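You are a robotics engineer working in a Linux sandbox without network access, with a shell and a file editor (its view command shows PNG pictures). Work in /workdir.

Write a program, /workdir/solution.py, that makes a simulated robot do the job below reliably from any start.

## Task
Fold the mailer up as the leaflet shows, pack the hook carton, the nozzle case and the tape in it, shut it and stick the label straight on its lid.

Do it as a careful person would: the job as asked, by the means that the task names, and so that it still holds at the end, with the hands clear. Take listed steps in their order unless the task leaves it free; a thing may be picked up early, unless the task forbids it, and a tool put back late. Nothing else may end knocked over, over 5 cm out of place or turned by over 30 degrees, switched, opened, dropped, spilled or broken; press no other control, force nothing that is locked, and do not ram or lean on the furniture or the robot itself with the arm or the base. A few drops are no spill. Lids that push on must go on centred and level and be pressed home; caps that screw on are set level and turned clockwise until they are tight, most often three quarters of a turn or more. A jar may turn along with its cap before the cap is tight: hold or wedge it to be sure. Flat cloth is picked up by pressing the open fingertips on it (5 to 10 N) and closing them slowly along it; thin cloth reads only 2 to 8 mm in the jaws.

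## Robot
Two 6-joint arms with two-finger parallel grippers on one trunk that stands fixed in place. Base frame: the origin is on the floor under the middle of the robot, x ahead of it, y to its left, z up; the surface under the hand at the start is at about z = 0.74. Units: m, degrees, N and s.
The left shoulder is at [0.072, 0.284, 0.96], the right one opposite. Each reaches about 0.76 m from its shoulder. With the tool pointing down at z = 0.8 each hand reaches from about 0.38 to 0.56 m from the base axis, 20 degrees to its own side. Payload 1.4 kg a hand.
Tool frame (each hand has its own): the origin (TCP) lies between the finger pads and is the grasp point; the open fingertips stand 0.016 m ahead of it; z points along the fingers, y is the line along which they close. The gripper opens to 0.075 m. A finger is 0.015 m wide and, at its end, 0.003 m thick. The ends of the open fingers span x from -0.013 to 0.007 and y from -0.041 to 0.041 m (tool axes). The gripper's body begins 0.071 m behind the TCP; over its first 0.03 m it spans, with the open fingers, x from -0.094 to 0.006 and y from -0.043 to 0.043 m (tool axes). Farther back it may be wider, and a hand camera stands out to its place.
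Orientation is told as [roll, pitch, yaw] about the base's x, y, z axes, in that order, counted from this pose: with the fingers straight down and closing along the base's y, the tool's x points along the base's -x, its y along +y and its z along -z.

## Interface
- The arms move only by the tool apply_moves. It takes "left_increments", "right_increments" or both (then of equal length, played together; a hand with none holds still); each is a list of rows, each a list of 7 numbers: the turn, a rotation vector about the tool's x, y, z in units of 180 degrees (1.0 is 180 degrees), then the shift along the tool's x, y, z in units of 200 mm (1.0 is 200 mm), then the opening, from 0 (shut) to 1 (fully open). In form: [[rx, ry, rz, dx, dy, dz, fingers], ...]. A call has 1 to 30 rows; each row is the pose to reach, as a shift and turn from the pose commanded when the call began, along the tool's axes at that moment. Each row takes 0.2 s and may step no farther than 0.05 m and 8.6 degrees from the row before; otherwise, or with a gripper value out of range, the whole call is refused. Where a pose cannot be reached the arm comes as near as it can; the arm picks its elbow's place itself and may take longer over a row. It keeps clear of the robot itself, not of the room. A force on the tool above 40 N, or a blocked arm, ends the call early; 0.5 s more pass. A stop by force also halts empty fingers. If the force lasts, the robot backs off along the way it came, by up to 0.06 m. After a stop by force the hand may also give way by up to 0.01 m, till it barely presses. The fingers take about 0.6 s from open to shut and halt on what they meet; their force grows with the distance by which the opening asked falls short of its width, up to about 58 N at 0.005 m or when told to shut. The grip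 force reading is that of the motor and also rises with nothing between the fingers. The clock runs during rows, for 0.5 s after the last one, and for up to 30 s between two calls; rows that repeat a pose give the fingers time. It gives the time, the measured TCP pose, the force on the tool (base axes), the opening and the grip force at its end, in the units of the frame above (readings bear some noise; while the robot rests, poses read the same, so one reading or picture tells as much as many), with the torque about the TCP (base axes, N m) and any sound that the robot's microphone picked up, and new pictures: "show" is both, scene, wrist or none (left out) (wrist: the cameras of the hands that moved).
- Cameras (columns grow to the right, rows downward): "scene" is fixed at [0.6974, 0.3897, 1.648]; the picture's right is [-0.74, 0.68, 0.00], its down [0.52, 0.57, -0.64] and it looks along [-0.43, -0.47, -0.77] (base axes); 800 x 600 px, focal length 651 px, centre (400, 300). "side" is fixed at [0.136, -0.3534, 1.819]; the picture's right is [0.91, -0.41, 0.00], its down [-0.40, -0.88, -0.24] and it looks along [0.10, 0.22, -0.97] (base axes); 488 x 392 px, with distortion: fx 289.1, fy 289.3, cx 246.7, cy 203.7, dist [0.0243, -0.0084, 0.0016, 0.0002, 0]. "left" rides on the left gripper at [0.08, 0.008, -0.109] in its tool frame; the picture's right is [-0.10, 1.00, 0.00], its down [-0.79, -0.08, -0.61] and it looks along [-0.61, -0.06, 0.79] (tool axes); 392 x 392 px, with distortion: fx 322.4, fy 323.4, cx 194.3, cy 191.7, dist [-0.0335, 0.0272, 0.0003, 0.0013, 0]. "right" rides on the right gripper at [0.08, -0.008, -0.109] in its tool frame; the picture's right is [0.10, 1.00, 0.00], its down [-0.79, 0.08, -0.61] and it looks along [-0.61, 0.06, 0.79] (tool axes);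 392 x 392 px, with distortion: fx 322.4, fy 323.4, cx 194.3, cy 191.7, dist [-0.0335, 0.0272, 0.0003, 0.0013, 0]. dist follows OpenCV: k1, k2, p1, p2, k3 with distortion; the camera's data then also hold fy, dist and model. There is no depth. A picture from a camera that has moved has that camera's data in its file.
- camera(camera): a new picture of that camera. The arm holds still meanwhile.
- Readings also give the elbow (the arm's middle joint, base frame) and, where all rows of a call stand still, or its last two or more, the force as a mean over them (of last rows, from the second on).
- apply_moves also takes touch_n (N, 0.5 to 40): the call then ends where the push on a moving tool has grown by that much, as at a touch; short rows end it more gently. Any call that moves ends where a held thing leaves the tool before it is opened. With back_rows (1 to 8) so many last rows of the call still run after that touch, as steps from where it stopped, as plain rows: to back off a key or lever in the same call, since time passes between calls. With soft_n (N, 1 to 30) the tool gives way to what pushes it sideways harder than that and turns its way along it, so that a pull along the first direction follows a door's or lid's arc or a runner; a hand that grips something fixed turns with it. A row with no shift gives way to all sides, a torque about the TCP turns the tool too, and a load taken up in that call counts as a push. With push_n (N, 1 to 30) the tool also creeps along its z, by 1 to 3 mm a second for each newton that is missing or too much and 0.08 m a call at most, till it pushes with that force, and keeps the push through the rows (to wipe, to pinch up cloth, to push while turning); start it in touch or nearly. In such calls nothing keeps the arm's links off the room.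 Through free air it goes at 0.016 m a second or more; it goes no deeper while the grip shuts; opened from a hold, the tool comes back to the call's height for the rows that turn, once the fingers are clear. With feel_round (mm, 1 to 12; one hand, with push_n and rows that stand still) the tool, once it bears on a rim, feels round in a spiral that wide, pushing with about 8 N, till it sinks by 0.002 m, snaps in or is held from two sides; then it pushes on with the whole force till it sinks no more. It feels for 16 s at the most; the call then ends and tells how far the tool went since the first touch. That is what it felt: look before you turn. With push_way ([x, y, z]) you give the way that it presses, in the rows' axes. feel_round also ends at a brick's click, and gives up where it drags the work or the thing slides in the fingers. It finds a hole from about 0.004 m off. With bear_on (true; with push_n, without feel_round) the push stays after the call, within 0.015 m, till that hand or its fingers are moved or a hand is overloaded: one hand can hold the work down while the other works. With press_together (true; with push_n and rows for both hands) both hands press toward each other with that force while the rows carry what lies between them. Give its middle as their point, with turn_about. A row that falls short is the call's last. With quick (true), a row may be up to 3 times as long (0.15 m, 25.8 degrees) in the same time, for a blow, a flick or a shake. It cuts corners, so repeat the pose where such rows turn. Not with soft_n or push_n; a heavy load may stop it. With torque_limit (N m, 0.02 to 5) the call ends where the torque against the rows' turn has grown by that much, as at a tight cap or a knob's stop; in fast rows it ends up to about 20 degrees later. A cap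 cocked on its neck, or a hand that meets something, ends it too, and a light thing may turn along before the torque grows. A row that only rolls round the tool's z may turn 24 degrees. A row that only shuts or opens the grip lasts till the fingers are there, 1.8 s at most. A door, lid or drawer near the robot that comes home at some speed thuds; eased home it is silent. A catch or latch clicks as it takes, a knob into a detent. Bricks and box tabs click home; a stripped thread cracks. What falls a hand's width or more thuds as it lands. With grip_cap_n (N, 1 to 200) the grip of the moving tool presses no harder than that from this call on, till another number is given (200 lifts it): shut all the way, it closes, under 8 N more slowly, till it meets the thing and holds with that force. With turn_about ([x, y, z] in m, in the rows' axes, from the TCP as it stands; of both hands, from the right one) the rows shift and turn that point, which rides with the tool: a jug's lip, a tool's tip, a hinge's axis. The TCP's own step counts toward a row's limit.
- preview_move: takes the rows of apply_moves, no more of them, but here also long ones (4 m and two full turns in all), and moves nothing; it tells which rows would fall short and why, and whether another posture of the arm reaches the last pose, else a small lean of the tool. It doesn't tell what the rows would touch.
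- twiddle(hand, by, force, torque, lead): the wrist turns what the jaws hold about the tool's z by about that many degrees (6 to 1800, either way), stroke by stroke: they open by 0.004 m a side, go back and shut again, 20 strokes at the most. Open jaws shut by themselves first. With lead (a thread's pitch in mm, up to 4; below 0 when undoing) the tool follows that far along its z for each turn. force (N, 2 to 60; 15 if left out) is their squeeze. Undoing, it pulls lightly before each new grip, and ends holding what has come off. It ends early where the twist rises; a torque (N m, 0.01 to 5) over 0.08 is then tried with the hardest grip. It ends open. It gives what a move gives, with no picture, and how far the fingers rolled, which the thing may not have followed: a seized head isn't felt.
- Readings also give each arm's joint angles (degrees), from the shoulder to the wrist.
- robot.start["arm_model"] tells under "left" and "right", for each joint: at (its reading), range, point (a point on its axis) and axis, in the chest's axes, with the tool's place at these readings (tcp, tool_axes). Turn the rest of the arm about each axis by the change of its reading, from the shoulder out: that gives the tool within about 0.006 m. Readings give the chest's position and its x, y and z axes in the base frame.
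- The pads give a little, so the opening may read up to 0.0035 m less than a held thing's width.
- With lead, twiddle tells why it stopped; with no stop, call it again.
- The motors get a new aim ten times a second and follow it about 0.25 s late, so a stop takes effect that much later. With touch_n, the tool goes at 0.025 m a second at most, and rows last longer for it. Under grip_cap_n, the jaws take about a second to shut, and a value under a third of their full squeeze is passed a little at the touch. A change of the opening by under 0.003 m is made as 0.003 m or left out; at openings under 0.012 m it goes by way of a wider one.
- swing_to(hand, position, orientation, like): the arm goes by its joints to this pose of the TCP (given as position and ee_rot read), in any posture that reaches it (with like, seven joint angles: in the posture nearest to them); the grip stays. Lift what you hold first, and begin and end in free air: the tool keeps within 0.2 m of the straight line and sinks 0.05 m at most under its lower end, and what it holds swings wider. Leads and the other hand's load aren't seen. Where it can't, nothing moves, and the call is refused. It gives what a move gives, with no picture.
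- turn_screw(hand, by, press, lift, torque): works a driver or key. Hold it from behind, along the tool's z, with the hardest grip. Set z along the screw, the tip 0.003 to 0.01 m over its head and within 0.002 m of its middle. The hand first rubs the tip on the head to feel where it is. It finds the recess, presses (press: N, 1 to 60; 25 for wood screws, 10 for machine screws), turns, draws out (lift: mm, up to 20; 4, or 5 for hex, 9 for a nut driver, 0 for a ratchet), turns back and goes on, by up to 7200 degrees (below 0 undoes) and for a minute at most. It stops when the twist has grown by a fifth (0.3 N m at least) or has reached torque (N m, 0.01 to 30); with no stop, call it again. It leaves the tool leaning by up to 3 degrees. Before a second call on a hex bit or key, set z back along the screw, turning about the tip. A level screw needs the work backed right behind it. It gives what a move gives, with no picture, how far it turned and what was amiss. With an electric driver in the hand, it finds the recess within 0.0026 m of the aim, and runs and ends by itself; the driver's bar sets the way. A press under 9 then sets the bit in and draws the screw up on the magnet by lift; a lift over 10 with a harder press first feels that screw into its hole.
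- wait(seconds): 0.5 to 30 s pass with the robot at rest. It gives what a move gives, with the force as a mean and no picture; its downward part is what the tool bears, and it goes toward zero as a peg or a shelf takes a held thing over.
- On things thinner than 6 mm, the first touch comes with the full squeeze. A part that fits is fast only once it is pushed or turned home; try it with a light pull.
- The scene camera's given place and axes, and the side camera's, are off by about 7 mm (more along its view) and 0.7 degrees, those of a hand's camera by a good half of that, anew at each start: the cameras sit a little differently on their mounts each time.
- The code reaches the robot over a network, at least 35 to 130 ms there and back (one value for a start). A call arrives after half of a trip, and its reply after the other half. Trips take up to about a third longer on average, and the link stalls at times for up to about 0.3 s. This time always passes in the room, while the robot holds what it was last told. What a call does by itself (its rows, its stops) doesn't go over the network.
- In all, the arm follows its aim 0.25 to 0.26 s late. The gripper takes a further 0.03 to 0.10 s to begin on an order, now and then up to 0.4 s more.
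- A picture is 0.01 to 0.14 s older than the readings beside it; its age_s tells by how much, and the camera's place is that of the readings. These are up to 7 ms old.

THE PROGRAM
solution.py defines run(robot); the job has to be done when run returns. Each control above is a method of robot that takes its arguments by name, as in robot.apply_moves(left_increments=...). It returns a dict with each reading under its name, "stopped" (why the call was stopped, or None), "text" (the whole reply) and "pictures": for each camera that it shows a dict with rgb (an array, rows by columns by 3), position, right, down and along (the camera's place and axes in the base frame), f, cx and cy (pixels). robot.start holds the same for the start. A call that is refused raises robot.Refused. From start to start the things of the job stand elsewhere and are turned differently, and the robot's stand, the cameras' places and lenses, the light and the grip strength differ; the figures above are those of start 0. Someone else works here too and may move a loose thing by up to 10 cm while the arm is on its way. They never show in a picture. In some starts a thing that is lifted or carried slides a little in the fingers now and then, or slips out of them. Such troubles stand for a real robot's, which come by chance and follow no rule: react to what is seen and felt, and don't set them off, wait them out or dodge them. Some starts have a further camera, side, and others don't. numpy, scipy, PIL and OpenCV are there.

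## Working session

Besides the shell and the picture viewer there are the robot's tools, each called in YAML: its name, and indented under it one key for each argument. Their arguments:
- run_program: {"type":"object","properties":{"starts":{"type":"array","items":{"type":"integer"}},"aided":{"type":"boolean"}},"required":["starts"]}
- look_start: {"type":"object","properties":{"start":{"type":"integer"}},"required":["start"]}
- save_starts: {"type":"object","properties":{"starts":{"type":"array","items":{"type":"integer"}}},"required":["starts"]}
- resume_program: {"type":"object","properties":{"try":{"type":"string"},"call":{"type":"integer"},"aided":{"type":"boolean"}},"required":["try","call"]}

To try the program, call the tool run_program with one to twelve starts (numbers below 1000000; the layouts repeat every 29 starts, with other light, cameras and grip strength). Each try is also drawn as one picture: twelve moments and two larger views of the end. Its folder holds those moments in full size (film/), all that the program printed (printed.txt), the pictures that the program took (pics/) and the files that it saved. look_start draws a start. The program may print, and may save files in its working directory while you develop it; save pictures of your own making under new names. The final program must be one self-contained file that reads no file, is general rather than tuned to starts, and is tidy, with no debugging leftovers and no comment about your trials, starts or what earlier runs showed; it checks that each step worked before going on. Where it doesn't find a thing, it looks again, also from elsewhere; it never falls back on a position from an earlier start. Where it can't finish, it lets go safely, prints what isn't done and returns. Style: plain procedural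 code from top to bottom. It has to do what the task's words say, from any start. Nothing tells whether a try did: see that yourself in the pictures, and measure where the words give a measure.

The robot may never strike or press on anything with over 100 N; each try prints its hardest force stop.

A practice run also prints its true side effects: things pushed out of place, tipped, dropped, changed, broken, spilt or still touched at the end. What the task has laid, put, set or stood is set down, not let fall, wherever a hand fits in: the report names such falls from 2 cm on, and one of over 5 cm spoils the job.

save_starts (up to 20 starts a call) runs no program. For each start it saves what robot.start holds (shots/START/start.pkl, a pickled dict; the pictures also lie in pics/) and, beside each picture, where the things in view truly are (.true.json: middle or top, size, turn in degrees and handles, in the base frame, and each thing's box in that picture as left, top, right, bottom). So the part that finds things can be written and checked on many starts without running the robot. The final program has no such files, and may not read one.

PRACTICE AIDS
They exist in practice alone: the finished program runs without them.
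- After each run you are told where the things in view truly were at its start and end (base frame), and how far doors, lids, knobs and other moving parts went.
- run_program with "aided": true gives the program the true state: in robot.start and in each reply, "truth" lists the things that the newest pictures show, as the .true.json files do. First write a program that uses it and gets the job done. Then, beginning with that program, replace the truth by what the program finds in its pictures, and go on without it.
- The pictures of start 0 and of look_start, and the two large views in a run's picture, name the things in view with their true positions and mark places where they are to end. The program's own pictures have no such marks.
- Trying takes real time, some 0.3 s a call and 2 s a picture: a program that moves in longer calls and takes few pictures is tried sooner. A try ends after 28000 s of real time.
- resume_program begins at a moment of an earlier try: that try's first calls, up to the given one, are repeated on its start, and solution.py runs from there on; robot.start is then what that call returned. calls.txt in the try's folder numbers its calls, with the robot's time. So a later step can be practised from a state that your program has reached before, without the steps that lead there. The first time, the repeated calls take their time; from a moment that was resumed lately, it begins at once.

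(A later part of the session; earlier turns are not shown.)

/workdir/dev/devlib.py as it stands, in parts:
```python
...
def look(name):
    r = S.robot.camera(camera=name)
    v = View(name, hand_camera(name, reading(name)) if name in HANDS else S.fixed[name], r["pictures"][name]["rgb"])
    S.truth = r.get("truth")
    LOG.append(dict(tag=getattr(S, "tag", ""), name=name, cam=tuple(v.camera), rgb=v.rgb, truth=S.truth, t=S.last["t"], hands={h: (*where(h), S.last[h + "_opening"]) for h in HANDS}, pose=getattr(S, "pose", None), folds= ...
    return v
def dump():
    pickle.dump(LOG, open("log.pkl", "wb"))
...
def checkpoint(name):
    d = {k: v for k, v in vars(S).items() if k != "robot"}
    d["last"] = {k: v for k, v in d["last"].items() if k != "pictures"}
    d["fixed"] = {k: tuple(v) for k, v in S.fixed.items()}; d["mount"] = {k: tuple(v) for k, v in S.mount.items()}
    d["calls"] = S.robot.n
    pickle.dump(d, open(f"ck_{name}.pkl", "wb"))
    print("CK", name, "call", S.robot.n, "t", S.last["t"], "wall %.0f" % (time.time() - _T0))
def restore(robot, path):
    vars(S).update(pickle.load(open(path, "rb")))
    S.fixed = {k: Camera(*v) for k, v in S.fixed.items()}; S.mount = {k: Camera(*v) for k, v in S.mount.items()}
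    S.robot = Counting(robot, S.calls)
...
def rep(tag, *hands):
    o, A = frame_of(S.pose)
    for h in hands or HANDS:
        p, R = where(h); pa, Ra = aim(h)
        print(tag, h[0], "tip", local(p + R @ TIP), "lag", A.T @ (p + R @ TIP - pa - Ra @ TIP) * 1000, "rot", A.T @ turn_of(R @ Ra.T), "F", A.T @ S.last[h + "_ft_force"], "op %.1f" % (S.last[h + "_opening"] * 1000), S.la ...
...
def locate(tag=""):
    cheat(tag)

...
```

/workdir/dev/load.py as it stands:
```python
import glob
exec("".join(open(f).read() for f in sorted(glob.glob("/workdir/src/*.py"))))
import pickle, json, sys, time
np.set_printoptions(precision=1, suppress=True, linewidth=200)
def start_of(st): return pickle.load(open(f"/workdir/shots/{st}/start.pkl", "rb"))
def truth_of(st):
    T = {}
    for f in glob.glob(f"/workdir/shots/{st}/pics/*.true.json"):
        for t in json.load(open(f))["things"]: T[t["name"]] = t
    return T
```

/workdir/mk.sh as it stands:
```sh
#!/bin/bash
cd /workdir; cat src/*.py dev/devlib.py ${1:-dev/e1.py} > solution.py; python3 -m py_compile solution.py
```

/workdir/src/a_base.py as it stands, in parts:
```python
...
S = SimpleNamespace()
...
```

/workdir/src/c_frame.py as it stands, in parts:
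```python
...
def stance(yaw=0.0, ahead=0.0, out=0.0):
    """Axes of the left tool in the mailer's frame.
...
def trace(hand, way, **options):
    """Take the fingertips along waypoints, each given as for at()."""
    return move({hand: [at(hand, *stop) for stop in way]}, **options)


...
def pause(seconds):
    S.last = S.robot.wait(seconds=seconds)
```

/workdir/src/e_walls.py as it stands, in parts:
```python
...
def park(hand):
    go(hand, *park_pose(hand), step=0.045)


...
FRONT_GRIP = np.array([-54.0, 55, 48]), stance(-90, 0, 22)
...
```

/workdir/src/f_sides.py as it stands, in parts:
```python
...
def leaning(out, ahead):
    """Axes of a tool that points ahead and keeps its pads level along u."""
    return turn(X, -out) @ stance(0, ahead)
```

resume_program:
  try: "064_start28"
  call: 179
  aided: true

```text
start 28: the program ran to its end; ended at 246 s after 4 calls; force stops 0; side effects: order box front is still touched; order box right side is still touched; order box right inner is still touched; picture: runs/065_start28/film.png
truly, at the start (base frame, m): mailer middle [0.33, 0.002, 0.741], turned -86.0 degrees; hook carton middle [0.574, -0.285, 0.752], turned -83.0 degrees; mailer inside top [0.334, 0.002, 0.743], turned -86.0 degrees; nozzle case middle [0.494, -0.289, 0.752], turned -93.0 degrees; tape middle [0.414, -0.293, 0.752], turned 93.0 degrees; label middle [0.349, 0.374, 0.815], turned -88.0 degrees; mailer left outer wall middle [0.321, 0.127, 0.741], turned to -0.0 degrees (shut 90.0, open 0.0); mailer left wall top middle [0.319, 0.163, 0.741], turned to 0.0 degrees (shut 90.0, open 0.0); mailer left back ear middle [0.407, 0.121, 0.741], turned to 0.0 degrees (shut 90.0, open 0.0); mailer left front ear middle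 [0.237, 0.109, 0.741], turned to -0.0 degrees (shut 90.0, open 0.0); mailer left inner wall middle [0.316, 0.198, 0.741], turned to 0.0 degrees (shut 90.0, open 0.0); mailer back wall middle [0.416, 0.007, 0.741], turned to -0.0 degrees (shut 90.0, open 0.0); mailer front wall middle [0.244, -0.004, 0.741], turned to 0.0 degrees (shut 90.0, open 0.0); mailer left lid wing middle [0.494, 0.119, 0.741], turned to 0.0 degrees (shut 90.0, open 0.0); mailer lid middle [0.501, 0.013, 0.741], turned to -0.0 degrees (shut 90.0, open 0.0); mailer right outer wall middle [0.338, -0.124, 0.741], turned to -0.0 degrees (shut 90.0, open 0.0)
truly, at the end (base frame, m): mailer middle [0.388, 0.042, 0.741], turned -81.0 degrees; hook carton middle [0.574, -0.285, 0.752], turned -83.0 degrees; mailer inside top [0.392, 0.042, 0.743], turned -81.0 degrees; nozzle case middle [0.494, -0.289, 0.752], turned -93.0 degrees; tape middle [0.414, -0.293, 0.752], turned 93.0 degrees; label middle [0.349, 0.374, 0.815], turned -88.0 degrees; mailer right outer wall middle [0.403, -0.05, 0.774], turned to 90.0 degrees (shut 90.0, open 0.0); mailer right inner wall middle [0.402, -0.044, 0.777], turned to 111.3 degrees (shut 90.0, open 0.0); mailer right front ear middle [0.373, -0.052, 0.772], turned to 89.6 degrees (shut 90.0, open 0.0); mailer right wall top middle [0.402, -0.047, 0.808], turned to 68.8 degrees (shut 90.0, open 0.0); mailer right back ear middle [0.436, -0.042, 0.775], turned to 89.5 degrees (shut 90.0, open 0.0); mailer left front ear middle [0.318, 0.146, 0.773], turned to 1.1 degrees (shut 90.0, open 0.0); mailer front wall middle [0.335, 0.033, 0.774], turned to 90.2 degrees (shut 90.0, open 0.0); mailer left outer wall middle [0.369, 0.166, 0.742], turned to 0.0 degrees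 (shut 90.0, open 0.0); mailer back wall middle [0.445, 0.051, 0.774], turned to 83.4 degrees (shut 90.0, open 0.0); mailer right lid wing middle [0.477, -0.051, 0.858], turned to -16.3 degrees (shut 90.0, open 0.0)
truly, parts that move: mailer left outer wall turns from 90 (shut) to 0 (open) degrees: -0 at the start, -0 to 0.7 on the way, 0 at the end; mailer left wall top turns from 90 (shut) to 0 (open) degrees: 0 at the start, 0 to 1.1 on the way, 1.1 at the end; mailer left back ear turns from 90 (shut) to 0 (open) degrees: 0 at the start, 0 to 0.6 on the way, 0.6 at the end; mailer left front ear turns from 90 (shut) to 0 (open) degrees: -0 at the start, -0 to 1.1 on the way, 1.1 at the end; mailer left inner wall turns from 90 (shut) to 0 (open) degrees: 0 at the start, 0 to 0 on the way, 0 at the end; mailer back wall turns from 90 (shut) to 0 (open) degrees: -0 at the start, -0 to 85.7 on the way, 83.4 at the end; mailer front wall turns from 90 (shut) to 0 (open) degrees: 0 at the start, 0 to 90.2 on the way, 90.2 at the end; mailer left lid wing turns from 90 (shut) to 0 (open) degrees: 0 at the start, 0 to 0.1 on the way, 0.1 at the end
taken
scene {'name': 'mailer right outer wall', 'centre': [0.403, -0.05, 0.774], 'moves': 'turns', 'axis': [-0.99, -0.15, 0.0], 'pivot': [0.403, -0.05, 0.741], 'now': 90.0, 'shut_open': [90.0, 0.0]}
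scene {'name': 'mailer right inner wall', 'centre': [0.402, -0.044, 0.777], 'handles': [[0.402, -0.044, 0.753]], 'moves': 'turns', 'axis': [-0.99, -0.15, 0.0], 'pivot': [0.402, -0.044, 0.809], 'now': 111.3, 'shut_open': [90.0, 0.0]}
scene {'name': 'mailer right wall top', 'centre': [0.402, -0.047, 0.808], 'moves': 'turns', 'axis': [-0.99, -0.15, 0.0], 'pivot': [0.403, -0.05, 0.807], 'now': 68.8, 'shut_open': [90.0, 0.0]}
side {'name': 'mailer right outer wall', 'centre': [0.403, -0.05, 0.774], 'moves': 'turns', 'axis': [-0.99, -0.15, 0.0], 'pivot': [0.403, -0.05, 0.741], 'now': 90.0, 'shut_open': [90.0, 0.0]}
side {'name': 'mailer right inner wall', 'centre': [0.402, -0.044, 0.777], 'handles': [[0.402, -0.044, 0.753]], 'moves': 'turns', 'axis': [-0.99, -0.15, 0.0], 'pivot': [0.402, -0.044, 0.809], 'now': 111.3, 'shut_open': [90.0, 0.0]}
right {'name': 'mailer right outer wall', 'centre': [0.403, -0.05, 0.774], 'moves': 'turns', 'axis': [-0.99, -0.15, 0.0], 'pivot': [0.403, -0.05, 0.741], 'now': 90.0, 'shut_open': [90.0, 0.0]}
right {'name': 'mailer right inner wall', 'centre': [0.402, -0.044, 0.777], 'handles': [[0.402, -0.044, 0.753]], 'moves': 'turns', 'axis': [-0.99, -0.15, 0.0], 'pivot': [0.402, -0.044, 0.809], 'now': 111.3, 'shut_open': [90.0, 0.0]}
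right {'name': 'mailer right wall top', 'centre': [0.402, -0.047, 0.808], 'moves': 'turns', 'axis': [-0.99, -0.15, 0.0], 'pivot': [0.403, -0.05, 0.807], 'now': 68.8, 'shut_open': [90.0, 0.0]}
left {'name': 'mailer right outer wall', 'centre': [0.403, -0.05, 0.774], 'moves': 'turns', 'axis': [-0.99, -0.15, 0.0], 'pivot': [0.403, -0.05, 0.741], 'now': 90.0, 'shut_open': [90.0, 0.0]}
left {'name': 'mailer right inner wall', 'centre': [0.402, -0.044, 0.777], 'handles': [[0.402, -0.044, 0.753]], 'moves': 'turns', 'axis': [-0.99, -0.15, 0.0], 'pivot': [0.402, -0.044, 0.809], 'now': 111.3, 'shut_open': [90.0, 0.0]}
left {'name': 'mailer right wall top', 'centre': [0.402, -0.047, 0.808], 'moves': 'turns', 'axis': [-0.99, -0.15, 0.0], 'pivot': [0.403, -0.05, 0.807], 'now': 68.8, 'shut_open': [90.0, 0.0]}
```

```bash
cd /workdir && cat runs/065*/printed.txt | head -30 | cut -c1-600; python3 dev/show.py 065 all 600 2
```

```text
taken
scene {'name': 'mailer right outer wall', 'centre': [0.403, -0.05, 0.774], 'moves': 'turns', 'axis': [-0.99, -0.15, 0.0], 'pivot': [0.403, -0.05, 0.741], 'now': 90.0, 'shut_open': [90.0, 0.0]}
scene {'name': 'mailer right inner wall', 'centre': [0.402, -0.044, 0.777], 'handles': [[0.402, -0.044, 0.753]], 'moves': 'turns', 'axis': [-0.99, -0.15, 0.0], 'pivot': [0.402, -0.044, 0.809], 'now': 111.3, 'shut_open': [90.0, 0.0]}
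scene {'name': 'mailer right wall top', 'centre': [0.402, -0.047, 0.808], 'moves': 'turns', 'axis': [-0.99, -0.15, 0.0], 'pivot': [0.403, -0.05, 0.807], 'now': 68.8, 'shut_open': [90.0, 0.0]}
side {'name': 'mailer right outer wall', 'centre': [0.403, -0.05, 0.774], 'moves': 'turns', 'axis': [-0.99, -0.15, 0.0], 'pivot': [0.403, -0.05, 0.741], 'now': 90.0, 'shut_open': [90.0, 0.0]}
side {'name': 'mailer right inner wall', 'centre': [0.402, -0.044, 0.777], 'handles': [[0.402, -0.044, 0.753]], 'moves': 'turns', 'axis': [-0.99, -0.15, 0.0], 'pivot': [0.402, -0.044, 0.809], 'now': 111.3, 'shut_open': [90.0, 0.0]}
right {'name': 'mailer right outer wall', 'centre': [0.403, -0.05, 0.774], 'moves': 'turns', 'axis': [-0.99, -0.15, 0.0], 'pivot': [0.403, -0.05, 0.741], 'now': 90.0, 'shut_open': [90.0, 0.0]}
right {'name': 'mailer right inner wall', 'centre': [0.402, -0.044, 0.777], 'handles': [[0.402, -0.044, 0.753]], 'moves': 'turns', 'axis': [-0.99, -0.15, 0.0], 'pivot': [0.402, -0.044, 0.809], 'now': 111.3, 'shut_open': [90.0, 0.0]}
right {'name': 'mailer right wall top', 'centre': [0.402, -0.047, 0.808], 'moves': 'turns', 'axis': [-0.99, -0.15, 0.0], 'pivot': [0.403, -0.05, 0.807], 'now': 68.8, 'shut_open': [90.0, 0.0]}
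left {'name': 'mailer right outer wall', 'centre': [0.403, -0.05, 0.774], 'moves': 'turns', 'axis': [-0.99, -0.15, 0.0], 'pivot': [0.403, -0.05, 0.741], 'now': 90.0, 'shut_open': [90.0, 0.0]}
left {'name': 'mailer right inner wall', 'centre': [0.402, -0.044, 0.777], 'handles': [[0.402, -0.044, 0.753]], 'moves': 'turns', 'axis': [-0.99, -0.15, 0.0], 'pivot': [0.402, -0.044, 0.809], 'now': 111.3, 'shut_open': [90.0, 0.0]}
left {'name': 'mailer right wall top', 'centre': [0.402, -0.047, 0.808], 'moves': 'turns', 'axis': [-0.99, -0.15, 0.0], 'pivot': [0.403, -0.05, 0.807], 'now': 68.8, 'shut_open': [90.0, 0.0]}
```

View /workdir/v/a.png

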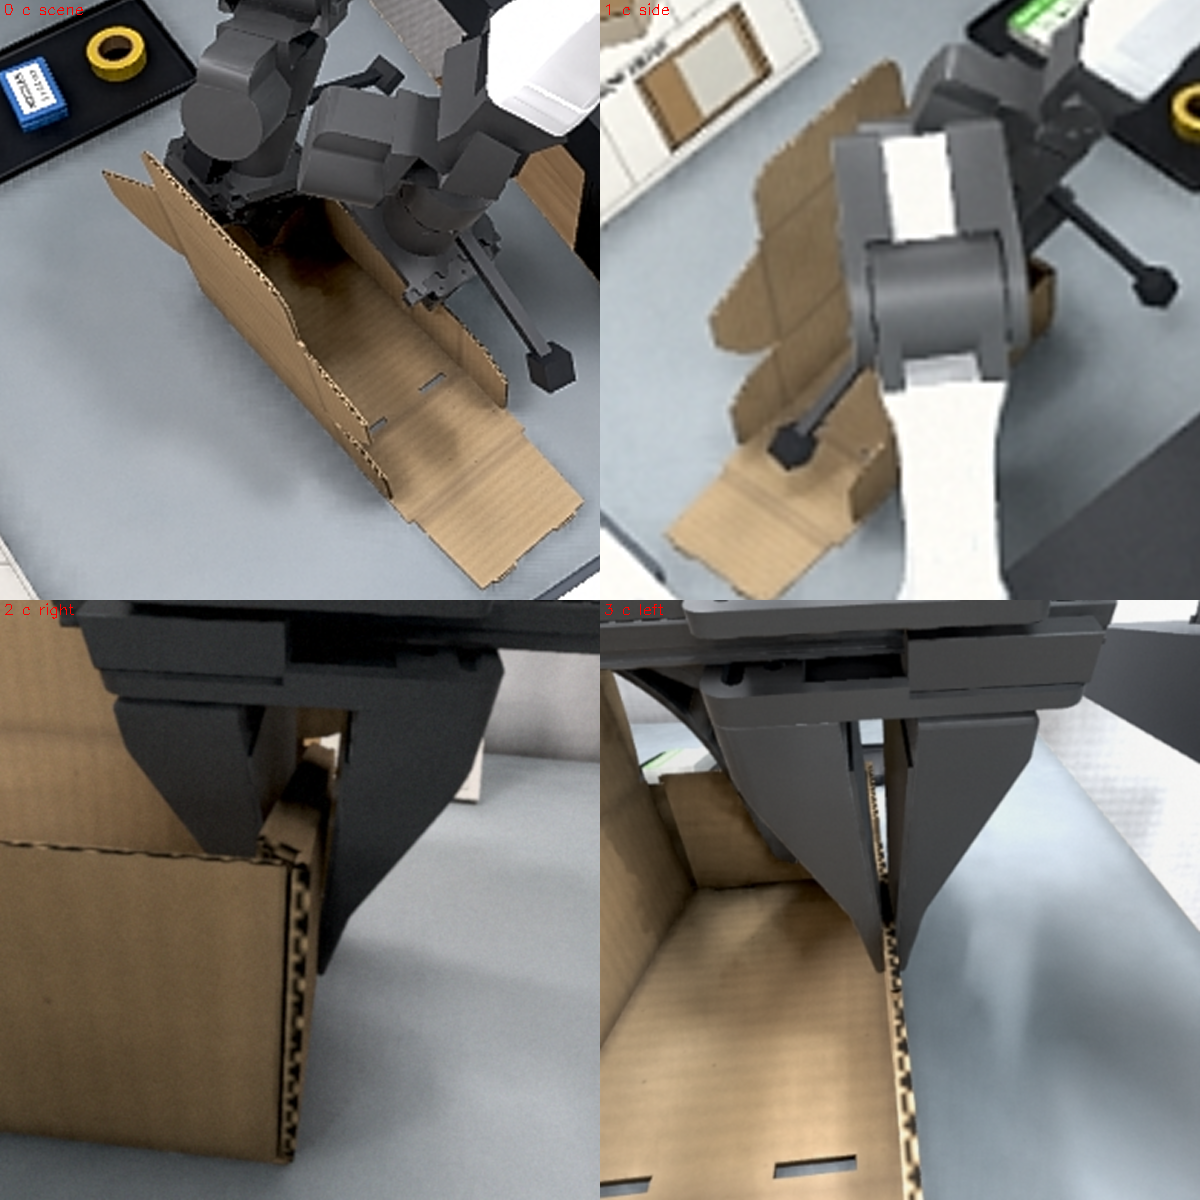

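```bash
cd /workdir && cat >> dev/devlib.py <<'EOF'

def peek(tag, cam, *hands):
    S.tag = tag; look(cam)
    short = lambda n: "".join(w[0] for w in n.split()[1:]).upper()
    print(tag, " ".join("%s=%.1f" % (short(t["name"]), t["now"]) for t in sorted(S.truth or [], key=lambda t: t["name"]) if "now" in t and abs(t["now"]) > 2))
    for h in hands: rep("    ", h); print("       grip %.1f" % S.last[h + "_grip_force"])
EOF
cat > dev/e2.py <<'EOF'
def run(robot):
    restore(robot, "/workdir/runs/064_start28/ck_c.pkl")
    hand = "right"; A = leaning(0, 25)
    trace(hand, [((-5, 90, 16), A, 0)], rest=3, grip_cap_n=10); peek("cap", hand, hand)
    print(S.last["text"])
    for z in (10, 5, 0, -4):
        trace(hand, [((-5, 90, z), A, 0)], step=0.004); peek("z %d" % z, hand, hand)
    print(S.last["text"])
    dump()
EOF
./mk.sh dev/e2.py
```

```text
(no output)
```

resume_program:
  try: "064_start28"
  call: 179
  aided: true

```text
start 28: the program ran to its end; ended at 252 s after 10 calls; force stops 0; side effects: order box is still touched; order box front is still touched; order box right side is still touched; order box right inner is still touched; picture: runs/066_start28/film.png
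truly, at the start (base frame, m): mailer middle [0.33, 0.002, 0.741], turned -86.0 degrees; hook carton middle [0.574, -0.285, 0.752], turned -83.0 degrees; mailer inside top [0.334, 0.002, 0.743], turned -86.0 degrees; nozzle case middle [0.494, -0.289, 0.752], turned -93.0 degrees; tape middle [0.414, -0.293, 0.752], turned 93.0 degrees; label middle [0.349, 0.374, 0.815], turned -88.0 degrees; mailer left outer wall middle [0.321, 0.127, 0.741], turned to -0.0 degrees (shut 90.0, open 0.0); mailer left wall top middle [0.319, 0.163, 0.741], turned to 0.0 degrees (shut 90.0, open 0.0); mailer left back ear middle [0.407, 0.121, 0.741], turned to 0.0 degrees (shut 90.0, open 0.0); mailer left front ear middle [0.237, 0.109, 0.741], turned to -0.0 degrees (shut 90.0, open 0.0); mailer left inner wall middle [0.316, 0.198, 0.741], turned to 0.0 degrees (shut 90.0, open 0.0); mailer back wall middle [0.416, 0.007, 0.741], turned to -0.0 degrees (shut 90.0, open 0.0); mailer front wall middle [0.244, -0.004, 0.741], turned to 0.0 degrees (shut 90.0, open 0.0); mailer left lid wing middle [0.494, 0.119, 0.741], turned to 0.0 degrees (shut 90.0, open 0.0); mailer lid middle [0.501, 0.013, 0.741], turned to -0.0 degrees (shut 90.0, open 0.0); mailer right outer wall middle [0.338, -0.124, 0.741], turned to -0.0 degrees (shut 90.0, open 0.0)
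truly, at the end (base frame, m): mailer middle [0.388, 0.042, 0.741], turned -81.0 degrees; hook carton middle [0.574, -0.285, 0.752], turned -83.0 degrees; mailer inside top [0.392, 0.042, 0.743], turned -81.0 degrees; nozzle case middle [0.494, -0.289, 0.752], turned -93.0 degrees; tape middle [0.414, -0.293, 0.752], turned 93.0 degrees; label middle [0.349, 0.374, 0.815], turned -88.0 degrees; mailer right outer wall middle [0.403, -0.05, 0.774], turned to 90.0 degrees (shut 90.0, open 0.0); mailer right inner wall middle [0.402, -0.044, 0.776], turned to 100.3 degrees (shut 90.0, open 0.0); mailer right front ear middle [0.373, -0.052, 0.772], turned to 89.5 degrees (shut 90.0, open 0.0); mailer right back ear middle [0.433, -0.042, 0.774], turned to 89.5 degrees (shut 90.0, open 0.0); mailer right wall top middle [0.402, -0.047, 0.807], turned to 80.0 degrees (shut 90.0, open 0.0); mailer left front ear middle [0.318, 0.146, 0.773], turned to 1.1 degrees (shut 90.0, open 0.0); mailer front wall middle [0.335, 0.033, 0.774], turned to 90.3 degrees (shut 90.0, open 0.0); mailer left outer wall middle [0.369, 0.166, 0.742], turned to 0.0 degrees (shut 90.0, open 0.0); mailer back wall middle [0.443, 0.05, 0.774], turned to 87.6 degrees (shut 90.0, open 0.0); mailer right lid wing middle [0.469, -0.052, 0.859], turned to -16.3 degrees (shut 90.0, open 0.0)
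truly, parts that move: mailer left outer wall turns from 90 (shut) to 0 (open) degrees: -0 at the start, -0 to -0 on the way, 0 at the end; mailer left wall top turns from 90 (shut) to 0 (open) degrees: 0 at the start, 0 to 0 on the way, 0 at the end; mailer left back ear turns from 90 (shut) to 0 (open) degrees: 0 at the start, 0 to 0 on the way, 0 at the end; mailer left front ear turns from 90 (shut) to 0 (open) degrees: -0 at the start, -0 to 1.1 on the way, 1.1 at the end; mailer left inner wall turns from 90 (shut) to 0 (open) degrees: 0 at the start, 0 to 0 on the way, 0 at the end; mailer back wall turns from 90 (shut) to 0 (open) degrees: -0 at the start, -0 to 87.6 on the way, 87.6 at the end; mailer front wall turns from 90 (shut) to 0 (open) degrees: 0 at the start, 0 to 90.3 on the way, 90.3 at the end; mailer left lid wing turns from 90 (shut) to 0 (open) degrees: 0 at the start, 0 to 0 on the way, 0 at the end
8.9] lag [3.  1.2 2.9] rot [ 0.2 -0.8 -0.3] F [-1.2 -0.1  3.2] op 9.0 
       grip 12.1
t: 247.5
left_position: [0.3266, 0.0793, 0.8079]
left_ee_rot: [4.7, -23.5, -86.2]
left_ft_force: [-3.5, 1.9, 18.4]
left_mean force: [-2.95, 2.65, 18.37]
left_wrist_torque: [0.18, 0.14, -0.01]
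left_opening: 0.0024
left_grip_force: 57.2
left_joint angles: [38.0, 18.1, 0.0, 126.2, 16.1, 76.0, -44.8]
left_elbow: [0.1401, 0.2369, 1.211]
right_position: [0.3943, -0.0421, 0.7781]
right_ee_rot: [-2.0, -28.4, 10.2]
right_ft_force: [-1.2, -0.3, 3.2]
right_mean force: [-0.87, 0.23, 2.87]
right_wrist_torque: [0.03, -0.12, -0.07]
right_opening: 0.009
right_grip_force: 12.1
right_joint angles: [41.1, 34.3, 0.0, 110.3, 11.4, 105.9, 28.0]
right_elbow: [0.187, -0.1891, 1.1781]
right joints allow a turn about the tool's z of: [90.0, -10.0]
chest position: [-0.0003, 0.0001, 0.96]
chest axes: [[1.0, 0.0, 0.0003], [0.0, 1.0, 0.0], [-0.0003, 0.0, 1.0]]
z 10 BW=83.4 FW=90.3 RBE=89.5 RFE=89.5 RIW=105.6 RLW=-16.3 ROW=90.0 RWT=74.6
     r tip [ -2.5 -89.1  17.3] lag [2.5 0.9 7.3] rot [ 0.2 -0.7 -0.1] F [-1.8 -0.2 12.4] op 9.3 
       grip 13.0
SOUND heard: click, click
z 5 BW=87.2 FW=90.3 RBE=89.5 RFE=89.5 RIW=100.3 RLW=-16.3 ROW=89.9 RWT=80.0
     r tip [ -1.1 -89.2  12.4] lag [3.9 0.8 7.4] rot [ 0.2 -1.  -0.4] F [-3.5 -0.  13.1] op 9.3  heard: click, click
       grip 9.7
z 0 BW=87.5 FW=90.3 RBE=89.5 RFE=89.5 RIW=100.3 RLW=-16.3 ROW=89.9 RWT=80.0
     r tip [  0.4 -89.    7.1] lag [5.4 1.  7.1] rot [ 0.2 -1.4 -0.3] F [-2.5 -2.1 11.7] op 9.3 
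       grip 10.1
z -4 BW=87.6 FW=90.3 RBE=89.5 RFE=89.5 RIW=100.3 RLW=-16.3 ROW=89.9 RWT=80.0
     r tip [  0.6 -88.8   4.6] lag [5.6 1.2 8.6] rot [ 0.2 -1.5 -0.3] F [-4.3 -1.9 16.7] op 9.3 
       grip 9.9
t: 252.1
left_position: [0.3267, 0.0792, 0.8078]
left_ee_rot: [4.7, -23.6, -86.2]
left_ft_force: [-2.6, 3.4, 17.3]
left_wrist_torque: [0.25, 0.18, 0.0]
left_opening: 0.0024
left_grip_force: 57.1
left_joint angles: [38.0, 18.1, 0.0, 126.2, 16.1, 76.0, -44.8]
left_elbow: [0.1401, 0.2369, 1.211]
right_position: [0.3966, -0.0417, 0.7638]
right_ee_rot: [-2.0, -29.1, 10.1]
right_ft_force: [-3.9, -2.6, 16.7]
right_wrist_torque: [0.02, 0.05, 0.02]
right_opening: 0.0093
right_grip_force: 9.9
right_joint angles: [41.1, 36.6, 0.0, 110.9, 8.0, 106.3, 28.0]
right_elbow: [0.1938, -0.183, 1.1719]
right joints allow a turn about the tool's z of: [90.0, -20.0]
chest position: [-0.0004, 0.0001, 0.96]
chest axes: [[1.0, 0.0, 0.0005], [0.0, 1.0, 0.0], [-0.0005, 0.0, 1.0]]
```

```bash
cd /workdir && tail -12 runs/066_start28/calls.txt && cat > dev/e2.py <<'EOF'
def run(robot):
    restore(robot, "/workdir/runs/064_start28/ck_c.pkl")
    hand = "right"; A = leaning(0, 25)
    trace(hand, [((-5, 90, 16), A, 0)], rest=3, grip_cap_n=10)
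    trace(hand, [((-5, 90, 3), A, 0)], step=0.004); peek("z", hand, hand)
    trace(hand, [((-5, 90, 12), A, 30)], rest=2, grip_cap_n=200); peek("open", hand, hand)
    trace(hand, [((-5, 90, 100), A, 30), ((-5, 190, 130), leaning(20, 15), 40)]); locate("off"); checkpoint("a")
    point, axes = FRONT_GRIP
    trace("left", [(point, axes, 0)]); trace("left", [(point, axes, 45)], rest=2)
    trace("left", [(point - 60 * axes[:, 2], axes, 45), ((0, 200, 190), stance(0, 25, 45), 0)]); locate("released")
    park("left"); park("right"); pause(5); locate("parked"); checkpoint("b")
    dump()
EOF
./mk.sh dev/e2.py
```

```text
178 246.0 s apply_moves
179 246.1 s camera
180 247.5 s apply_moves
181 247.6 s camera
182 248.6 s apply_moves
183 248.6 s camera
184 250.2 s apply_moves
185 250.2 s camera
186 251.2 s apply_moves
187 251.3 s camera
188 252.1 s apply_moves
189 252.2 s camera
```

resume_program:
  try: "064_start28"
  call: 179
  aided: true

```text
start 28: the program ran to its end; ended at 268 s after 18 calls; force stops 0; side effects: none; picture: runs/067_start28/film.png
truly, at the start (base frame, m): mailer middle [0.33, 0.002, 0.741], turned -86.0 degrees; hook carton middle [0.574, -0.285, 0.752], turned -83.0 degrees; mailer inside top [0.334, 0.002, 0.743], turned -86.0 degrees; nozzle case middle [0.494, -0.289, 0.752], turned -93.0 degrees; tape middle [0.414, -0.293, 0.752], turned 93.0 degrees; label middle [0.349, 0.374, 0.815], turned -88.0 degrees; mailer left outer wall middle [0.321, 0.127, 0.741], turned to -0.0 degrees (shut 90.0, open 0.0); mailer left wall top middle [0.319, 0.163, 0.741], turned to 0.0 degrees (shut 90.0, open 0.0); mailer left back ear middle [0.407, 0.121, 0.741], turned to 0.0 degrees (shut 90.0, open 0.0); mailer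 left front ear middle [0.237, 0.109, 0.741], turned to -0.0 degrees (shut 90.0, open 0.0); mailer left inner wall middle [0.316, 0.198, 0.741], turned to 0.0 degrees (shut 90.0, open 0.0); mailer back wall middle [0.416, 0.007, 0.741], turned to -0.0 degrees (shut 90.0, open 0.0); mailer front wall middle [0.244, -0.004, 0.741], turned to 0.0 degrees (shut 90.0, open 0.0); mailer left lid wing middle [0.494, 0.119, 0.741], turned to 0.0 degrees (shut 90.0, open 0.0); mailer lid middle [0.501, 0.013, 0.741], turned to -0.0 degrees (shut 90.0, open 0.0); mailer right outer wall middle [0.338, -0.124, 0.741], turned to -0.0 degrees (shut 90.0, open 0.0)
truly, at the end (base frame, m): mailer middle [0.388, 0.042, 0.741], turned -81.0 degrees; hook carton middle [0.574, -0.285, 0.752], turned -83.0 degrees; mailer inside top [0.392, 0.042, 0.743], turned -81.0 degrees; nozzle case middle [0.494, -0.289, 0.752], turned -93.0 degrees; tape middle [0.414, -0.293, 0.752], turned 93.0 degrees; label middle [0.349, 0.374, 0.815], turned -88.0 degrees; label feeder middle [0.386, 0.375, 0.777], turned -88.0 degrees; mailer left inner wall middle [0.358, 0.237, 0.742], turned to 0.2 degrees (shut 90.0, open 0.0); mailer left lid wing middle [0.429, 0.155, 0.859], turned to 0.1 degrees (shut 90.0, open 0.0); mailer left wall top middle [0.363, 0.202, 0.742], turned to 0.9 degrees (shut 90.0, open 0.0); mailer left front ear middle [0.318, 0.146, 0.773], turned to 1.1 degrees (shut 90.0, open 0.0); order tray middle [0.494, -0.289, 0.746], turned -87.0 degrees; mailer left back ear middle [0.425, 0.163, 0.773], turned to 0.6 degrees (shut 90.0, open 0.0); mailer left outer wall middle [0.369, 0.166, 0.742], turned to 0.0 degrees (shut 90.0, open 0.0); mailer tuck flap middle [0.447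, 0.051, 0.94], turned to 0.1 degrees (shut 90.0, open 0.0); mailer lid middle [0.445, 0.05, 0.859], turned to 0.8 degrees (shut 90.0, open 0.0)
truly, parts that move: mailer left outer wall turns from 90 (shut) to 0 (open) degrees: -0 at the start, -0 to -0 on the way, 0 at the end; mailer left wall top turns from 90 (shut) to 0 (open) degrees: 0 at the start, 0 to 0.9 on the way, 0.9 at the end; mailer left back ear turns from 90 (shut) to 0 (open) degrees: 0 at the start, 0 to 0.6 on the way, 0.6 at the end; mailer left front ear turns from 90 (shut) to 0 (open) degrees: -0 at the start, -0 to 1.1 on the way, 1.1 at the end; mailer left inner wall turns from 90 (shut) to 0 (open) degrees: 0 at the start, 0 to 0.2 on the way, 0.2 at the end; mailer back wall turns from 90 (shut) to 0 (open) degrees: -0 at the start, -0 to 87.9 on the way, 87.9 at the end; mailer front wall turns from 90 (shut) to 0 (open) degrees: 0 at the start, 0 to 90.4 on the way, 90.4 at the end; mailer left lid wing turns from 90 (shut) to 0 (open) degrees: 0 at the start, 0 to 0.1 on the way, 0.1 at the end
SOUND heard: click, click
z BW=87.3 FW=90.3 RBE=89.5 RFE=89.5 RIW=100.4 RLW=-16.3 ROW=89.9 RWT=80.0
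     r tip [ -0.7 -88.9  10.4] lag [4.3 1.1 7.4] rot [ 0.2 -1.  -0.4] F [-3.5 -1.6 11.2] op 9.3  heard: click, click
       grip 9.3
open BW=87.8 FW=90.3 RBE=89.5 RFE=89.5 RIW=99.8 RLW=-16.3 ROW=89.7 RWT=79.4
     r tip [ -5.9 -91.8  11.4] lag [-0.9 -1.8 -0.6] rot [-0.5 -0.  -0.1] F [ 1.3  1.2 -0.8] op 30.3 
       grip 0.1
off t253 moved [0.2 1. ] 0 tilt 0 RFE=89? RO=88? RT=79 RI=61? back=88 RBE=89? RW=-16 front=90
CK a call 187 t 252.8 wall 26
released t258 moved [0. 0.] 0 tilt 0 RFE=90 RO=90 RT=79 RI=100 back=87 RBE=90 RW=-16 front=90?
parked t268 moved [0. 0.] 0 tilt 0 RFE=90? RO=90? RT=79? RI=100? back=88 RBE=90? RW=-16? front=90?
CK b call 197 t 268.1 wall 43
```

```bash
cd /workdir && python3 dev/show.py 067; python3 dev/show.py 067 "[-2,-1]" 600 2; ls runs/067_start28/pics; python3 -c "
import pickle
L=pickle.load(open('runs/067_start28/log.pkl','rb'))
for e in L[-4:]: print(e['tag'],e['name'],[(t['name'][7:],t.get('now')) for t in e['truth'] if 'now' in t])"
```

```text
[(0, 'z', 'right'), (1, 'open', 'right'), (2, 'off', 'scene'), (3, 'off', 'side'), (4, 'released', 'scene'), (5, 'released', 'side'), (6, 'parked', 'scene'), (7, 'parked', 'side')]
221_scene.json
221_scene.png
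224_right.json
224_right.png
226_right.json
226_right.png
228_scene.json
228_scene.png
229_side.json
229_side.png
233_scene.json
233_scene.png
234_side.json
234_side.png
238_scene.json
238_scene.png
239_side.json
239_side.png
released scene [('right lid wing', -16.3), ('right wall top', 79.4), ('left lid wing', 0.1), ('right outer wall', 89.7), ('right inner wall', 99.8), ('right front ear', 89.5), ('right back ear', 89.5), ('left inner wall', 0.2), ('left front ear', 1.1), ('left back ear', 0.6)]
released side [('right lid wing', -16.3), ('right wall top', 79.4), ('left lid wing', 0.1), ('right outer wall', 89.7), ('right inner wall', 99.8), ('right front ear', 89.5), ('right back ear', 89.5), ('left inner wall', 0.2), ('left front ear', 1.1), ('left back ear', 0.6)]
parked scene [('left inner wall', 0.2), ('left lid wing', 0.1), ('left wall top', 0.9), ('left front ear', 1.1), ('left back ear', 0.6), ('left outer wall', 0.0), ('tuck flap', 0.1), ('lid', 0.8)]
parked side [('left inner wall', 0.2), ('left lid wing', 0.1), ('left wall top', 0.9), ('left front ear', 1.1), ('left back ear', 0.6), ('left outer wall', 0.0), ('tuck flap', 0.1), ('lid', 0.8)]
```

View /workdir/v/a.png

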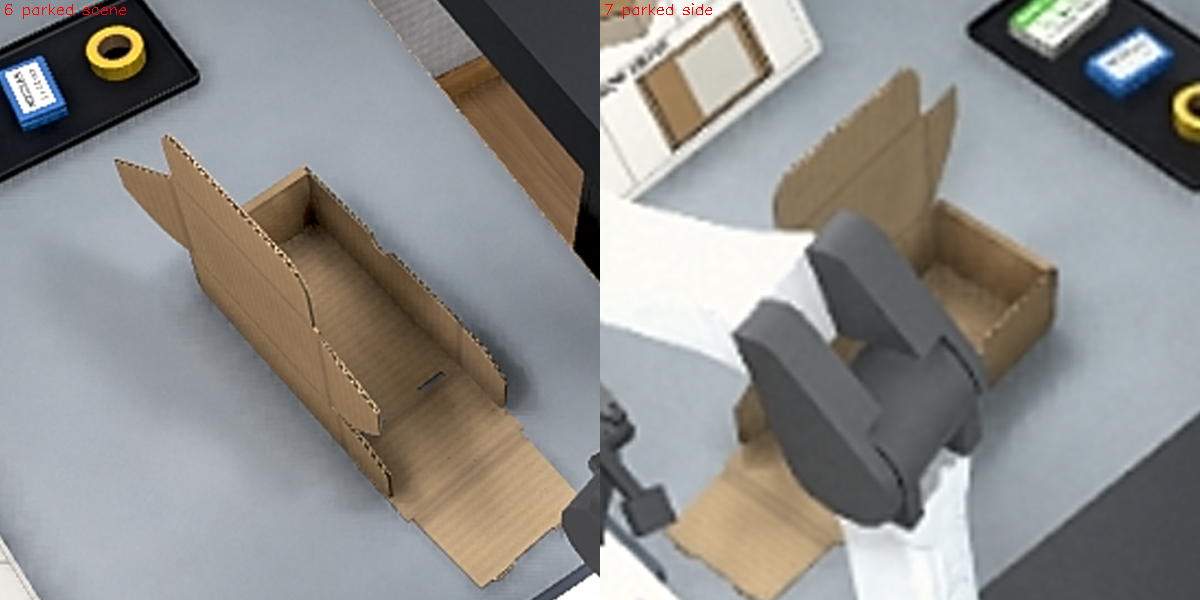

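```bash
cd /workdir && cat runs/063_start28/printed.txt; sed -n '/^def run/,$p' runs/063_start28/solution.py; cat > dev/e2.py <<'EOF'
def run(robot):
    restore(robot, "/workdir/runs/063_start28/ck_a.pkl")
    hand = "right"; A = leaning(0, 25)
    peek("start", hand, hand)
    for v, z, op in ((70, 34, 29), (74, 24, 24), (80, 20, 17)):
        trace(hand, [((-5, v, z), A, op, -1)], step=0.008); peek("z %d" % z, hand, hand)
    for cap in (10, 16, 24):
        trace(hand, [((-5, 90, 24), A, 0)], rest=3, grip_cap_n=cap); peek("cap %d" % cap, hand, hand)
        for z in (10, -2):
            trace(hand, [((-5, 90, z), A, 0)], step=0.004); peek("z %d" % z, hand, hand)
        trace(hand, [((-5, 90, 8), A, 18)], rest=1); 
        trace(hand, [((-5, 90, 24), A, 18)], rest=1); 
    dump()
EOF
./mk.sh dev/e2.py
```

```text
half RFE=89.3 RO=87.4 RT=69.6 RI=60.3 back=78.9 RBE=88.8 RW=-16.3 front=90.0
CK a call 154 t 219.8 wall 24
released t226 moved [ 1.9 -1.2] 0 tilt 0 RFE=89 RO=88 RT=71 RI=61 back=79 RBE=89 RW=-16 front=79
stood t233 moved [-4.1 -0.5] 2 tilt 0 RFE=90 RO=88 RT=71? RI=62 back=86 RBE=89 RW=-16 front=79
Traceback (most recent call last):
  File "solution.py", line 842, in run
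    trace("left", [(point - [8, 0, 0], axes, 50)], step=0.02)
                    ~~~~~~^~~~~~~~~~~
TypeError: unsupported operand type(s) for -: 'tuple' and 'list'
def run(robot):
    restore(robot, "/workdir/runs/057_start28/ck_a.pkl")
    hand = "right"
    def st(A, BC, al, out, ah, op, u=-5):
        axes = leaning(out, ah)
        return on_inner_wall(A, BC, al, u) + 3 * axes[:, 1], axes, op, -1
    trace(hand, [st(45, 15, 45, 50, 15, 0), st(70, 20, 40, 45, 20, 0), st(90, 35, 28, 30, 25, 10), st(90, 60, 22, 15, 25, 30)], step=0.02)
    A = leaning(0, 25)
    trace(hand, [((-5, v, z), A, op, -1) for v, z, op in ((68, 68, 36), (68, 58, 34), (68, 50, 32))], step=0.008); fine("half"); checkpoint("a")
    point, axes = FRONT_GRIP
    trace("left", [(point, axes, 0)]); trace("left", [(point, axes, 45)], rest=2)
    trace("left", [(point - 60 * axes[:, 2], axes, 45), ((0, 200, 190), stance(0, 25, 45), 0)]); locate("released")
    stand_back_wall("left"); locate("stood")
    trace("left", [((0, 200, 190), stance(0, 25, 45), 0), (point - 60 * axes[:, 2] - [8, 0, 0], axes, 50)])
    trace("left", [(point - [8, 0, 0], axes, 50)], step=0.02)
    trace("left", [(point, axes, 0)], rest=3); bear_down("left", point, axes, 15); locate("front"); checkpoint("b")
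    for v, z, op in ((70, 34, 29), (74, 24, 24), (80, 16, 17), (85, 10, 0)):
        trace(hand, [((-5, v, z), A, op, -1) if op else ((-5, 90, z), A, 0)], step=0.008, rest=0 if op else 3); fine("z %d" % z); rep("", hand)
    checkpoint("c")
    trace(hand, [((-5, 90, 14), leaning(0, 25), 40)], rest=3)
    trace(hand, [((-5, 90, 100), leaning(0, 25), 40), ((-5, 190, 130), leaning(20, 15), 40)]); locate("off"); checkpoint("d")
    dump()
```

resume_program:
  try: "063_start28"
  call: 154
  aided: true

```text
start 28: the program ran to its end; ended at 244 s after 31 calls; force stops 0; side effects: order box front is still touched; order box right inner is still touched; picture: runs/068_start28/film.png
truly, at the start (base frame, m): mailer middle [0.33, 0.002, 0.741], turned -86.0 degrees; hook carton middle [0.574, -0.285, 0.752], turned -83.0 degrees; mailer inside top [0.334, 0.002, 0.743], turned -86.0 degrees; nozzle case middle [0.494, -0.289, 0.752], turned -93.0 degrees; tape middle [0.414, -0.293, 0.752], turned 93.0 degrees; label middle [0.349, 0.374, 0.815], turned -88.0 degrees; mailer left outer wall middle [0.321, 0.127, 0.741], turned to -0.0 degrees (shut 90.0, open 0.0); mailer left wall top middle [0.319, 0.163, 0.741], turned to 0.0 degrees (shut 90.0, open 0.0); mailer left back ear middle [0.407, 0.121, 0.741], turned to 0.0 degrees (shut 90.0, open 0.0); mailer left front ear middle [0.237, 0.109, 0.741], turned to -0.0 degrees (shut 90.0, open 0.0); mailer left inner wall middle [0.316, 0.198, 0.741], turned to 0.0 degrees (shut 90.0, open 0.0); mailer back wall middle [0.416, 0.007, 0.741], turned to -0.0 degrees (shut 90.0, open 0.0); mailer front wall middle [0.244, -0.004, 0.741], turned to 0.0 degrees (shut 90.0, open 0.0);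 mailer left lid wing middle [0.494, 0.119, 0.741], turned to 0.0 degrees (shut 90.0, open 0.0); mailer lid middle [0.501, 0.013, 0.741], turned to -0.0 degrees (shut 90.0, open 0.0); mailer right outer wall middle [0.338, -0.124, 0.741], turned to -0.0 degrees (shut 90.0, open 0.0)
truly, at the end (base frame, m): mailer middle [0.391, 0.044, 0.742], turned -83.0 degrees; hook carton middle [0.574, -0.285, 0.752], turned -83.0 degrees; mailer inside top [0.395, 0.044, 0.743], turned -83.0 degrees; nozzle case middle [0.494, -0.289, 0.752], turned -93.0 degrees; tape middle [0.414, -0.293, 0.752], turned 93.0 degrees; label middle [0.349, 0.374, 0.815], turned -88.0 degrees; mailer right inner wall middle [0.401, -0.039, 0.779], turned to 116.0 degrees (shut 90.0, open 0.0); mailer right outer wall middle [0.402, -0.049, 0.774], turned to 90.0 degrees (shut 90.0, open 0.0); mailer right front ear middle [0.372, -0.049, 0.772], turned to 89.5 degrees (shut 90.0, open 0.0); mailer right wall top middle [0.402, -0.046, 0.808], turned to 56.4 degrees (shut 90.0, open 0.0); mailer right back ear middle [0.437, -0.042, 0.776], turned to 89.5 degrees (shut 90.0, open 0.0); mailer left front ear middle [0.325, 0.151, 0.773], turned to 1.1 degrees (shut 90.0, open 0.0); mailer front wall middle [0.338, 0.037, 0.774], turned to 90.2 degrees (shut 90.0, open 0.0); mailer left outer wall middle [0.377, 0.169, 0.742], turned to 0.7 degrees (shut 90.0, open 0.0); mailer back wall middle [0.45, 0.051, 0.774], turned to 80.7 degrees (shut 90.0, open 0.0); mailer right lid wing middle [0.482, -0.051, 0.857], turned to -16.3 degrees (shut 90.0, open 0.0)
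truly, parts that move: mailer left outer wall turns from 90 (shut) to 0 (open) degrees: -0 at the start, -0 to 0.7 on the way, 0.7 at the end; mailer left wall top turns from 90 (shut) to 0 (open) degrees: 0 at the start, 0 to 1.1 on the way, 1.1 at the end; mailer left back ear turns from 90 (shut) to 0 (open) degrees: 0 at the start, 0 to 0.6 on the way, 0.6 at the end; mailer left front ear turns from 90 (shut) to 0 (open) degrees: -0 at the start, -0 to 1.1 on the way, 1.1 at the end; mailer left inner wall turns from 90 (shut) to 0 (open) degrees: 0 at the start, 0 to 0 on the way, 0 at the end; mailer back wall turns from 90 (shut) to 0 (open) degrees: -0 at the start, -0 to 80.8 on the way, 80.7 at the end; mailer front wall turns from 90 (shut) to 0 (open) degrees: 0 at the start, 0 to 90.7 on the way, 90.2 at the end; mailer left lid wing turns from 90 (shut) to 0 (open) degrees: 0 at the start, 0 to 0 on the way, 0 at the end
start BW=78.9 FW=90.0 RBE=88.8 RFE=89.3 RIW=60.3 RLW=-16.3 ROW=87.4 RWT=69.6
     r tip [ -1.  -80.8  54.5] lag [4.  3.2 4.5] rot [ 1.1 -0.8  0.1] F [-0.7 -0.8  2.5] op 33.0 
       grip 0.6
z 34 BW=79.1 FW=90.0 RBE=89.1 RFE=89.4 RIW=81.3 RLW=-16.3 ROW=88.5 RWT=68.9
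     r tip [  0.5 -80.3  38.4] lag [5.6 4.2 4.4] rot [ 1.1 -1.2 -0.2] F [-0.9  0.4  3.5] op 29.1 
       grip 0.8
z 24 BW=79.3 FW=90.0 RBE=89.2 RFE=89.4 RIW=96.8 RLW=-16.3 ROW=89.0 RWT=64.4
     r tip [ -0.  -82.4  27.7] lag [5.  3.6 3.7] rot [ 0.8 -1.2 -0.1] F [-0.4  1.2  2.1] op 24.6 
       grip 0.7
z 20 BW=79.4 FW=90.0 RBE=89.4 RFE=89.5 RIW=106.3 RLW=-16.3 ROW=89.4 RWT=64.1
     r tip [ -0.  -85.8  24.6] lag [5.  2.7 4.6] rot [ 0.5 -0.9 -0.4] F [-1.1 -0.6  5.6] op 17.1 
       grip 3.4
cap 10 BW=79.8 FW=90.7 RBE=90.0 RFE=89.7 RIW=116.6 RLW=-16.3 ROW=90.2 RWT=62.7
     r tip [ -1.1 -88.6  25.4] lag [3.9 1.4 1.4] rot [ 0.3 -0.8 -0.3] F [-0.4 -1.2 -2.3] op 9.3 
       grip 8.9
z 10 BW=80.2 FW=90.3 RBE=90.0 RFE=89.9 RIW=118.7 RLW=-16.3 ROW=90.4 RWT=60.9
     r tip [ -0.2 -88.9  16.9] lag [4.8 1.1 6.9] rot [ 0.1 -1.1 -0.3] F [-2.  -0.6  8.5] op 9.0 
       grip 7.5
z -2 BW=80.3 FW=90.3 RBE=90.0 RFE=89.9 RIW=118.8 ROW=90.4 RWT=60.8
     r tip [  1.6 -88.4   5.4] lag [6.6 1.6 7.4] rot [-0.  -1.4 -0.4] F [-2.9 -0.1 14.3] op 9.3 
       grip 8.4
cap 16 BW=80.5 FW=90.2 RBE=90.0 RFE=89.9 RIW=120.7 RLW=-16.3 ROW=90.4 RWT=58.8
     r tip [ -3.8 -89.   25. ] lag [1.2 1.  1. ] rot [ 0.2 -0.1 -0. ] F [ 0.8  0.9 -0.4] op 8.4 
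       grip 25.8
z 10 BW=80.5 FW=90.2 RBE=90.0 RFE=89.9 RIW=119.4 RLW=-16.3 ROW=90.4 RWT=60.2
     r tip [ -4.3 -90.3  21.4] lag [ 0.7 -0.3 11.4] rot [-0.1 -0.3 -0.1] F [-6.1 -2.8 27.3] op 8.7 
       grip 26.6
z -2 BW=80.6 FW=90.2 RBE=89.9 RFE=89.9 RIW=118.4 RLW=-16.3 ROW=90.3 RWT=61.3
     r tip [ -4.  -91.5  11.4] lag [ 1.  -1.5 13.4] rot [-0.6 -0.3 -0.3] F [-9.3 -1.8 31.3] op 9.0 
       grip 28.0
cap 24 BW=80.7 FW=90.2 RBE=90.0 RFE=89.9 RIW=120.6 RLW=-16.3 ROW=90.4 RWT=59.0
     r tip [ -4.2 -89.2  25.3] lag [0.8 0.8 1.3] rot [ 0.2 -0.3  0. ] F [-2.1 -1.5  0.3] op 8.7 
       grip 22.5
z 10 BW=80.7 FW=90.2 RBE=90.0 RFE=89.9 RIW=119.2 RLW=-16.3 ROW=90.4 RWT=60.4
     r tip [ -4.5 -90.4  20.8] lag [ 0.5 -0.4 10.8] rot [-0.3 -0.2 -0. ] F [-8.2 -1.8 26. ] op 8.7 
       grip 23.5
z -2 BW=80.7 FW=90.2 RBE=89.9 RFE=89.9 RIW=118.2 RLW=-16.3 ROW=90.3 RWT=61.5
     r tip [ -2.1 -90.2  11. ] lag [ 2.9 -0.2 13. ] rot [-0.4 -0.8 -0.4] F [-7.5 -3.6 28.3] op 9.0 
       grip 25.3
```

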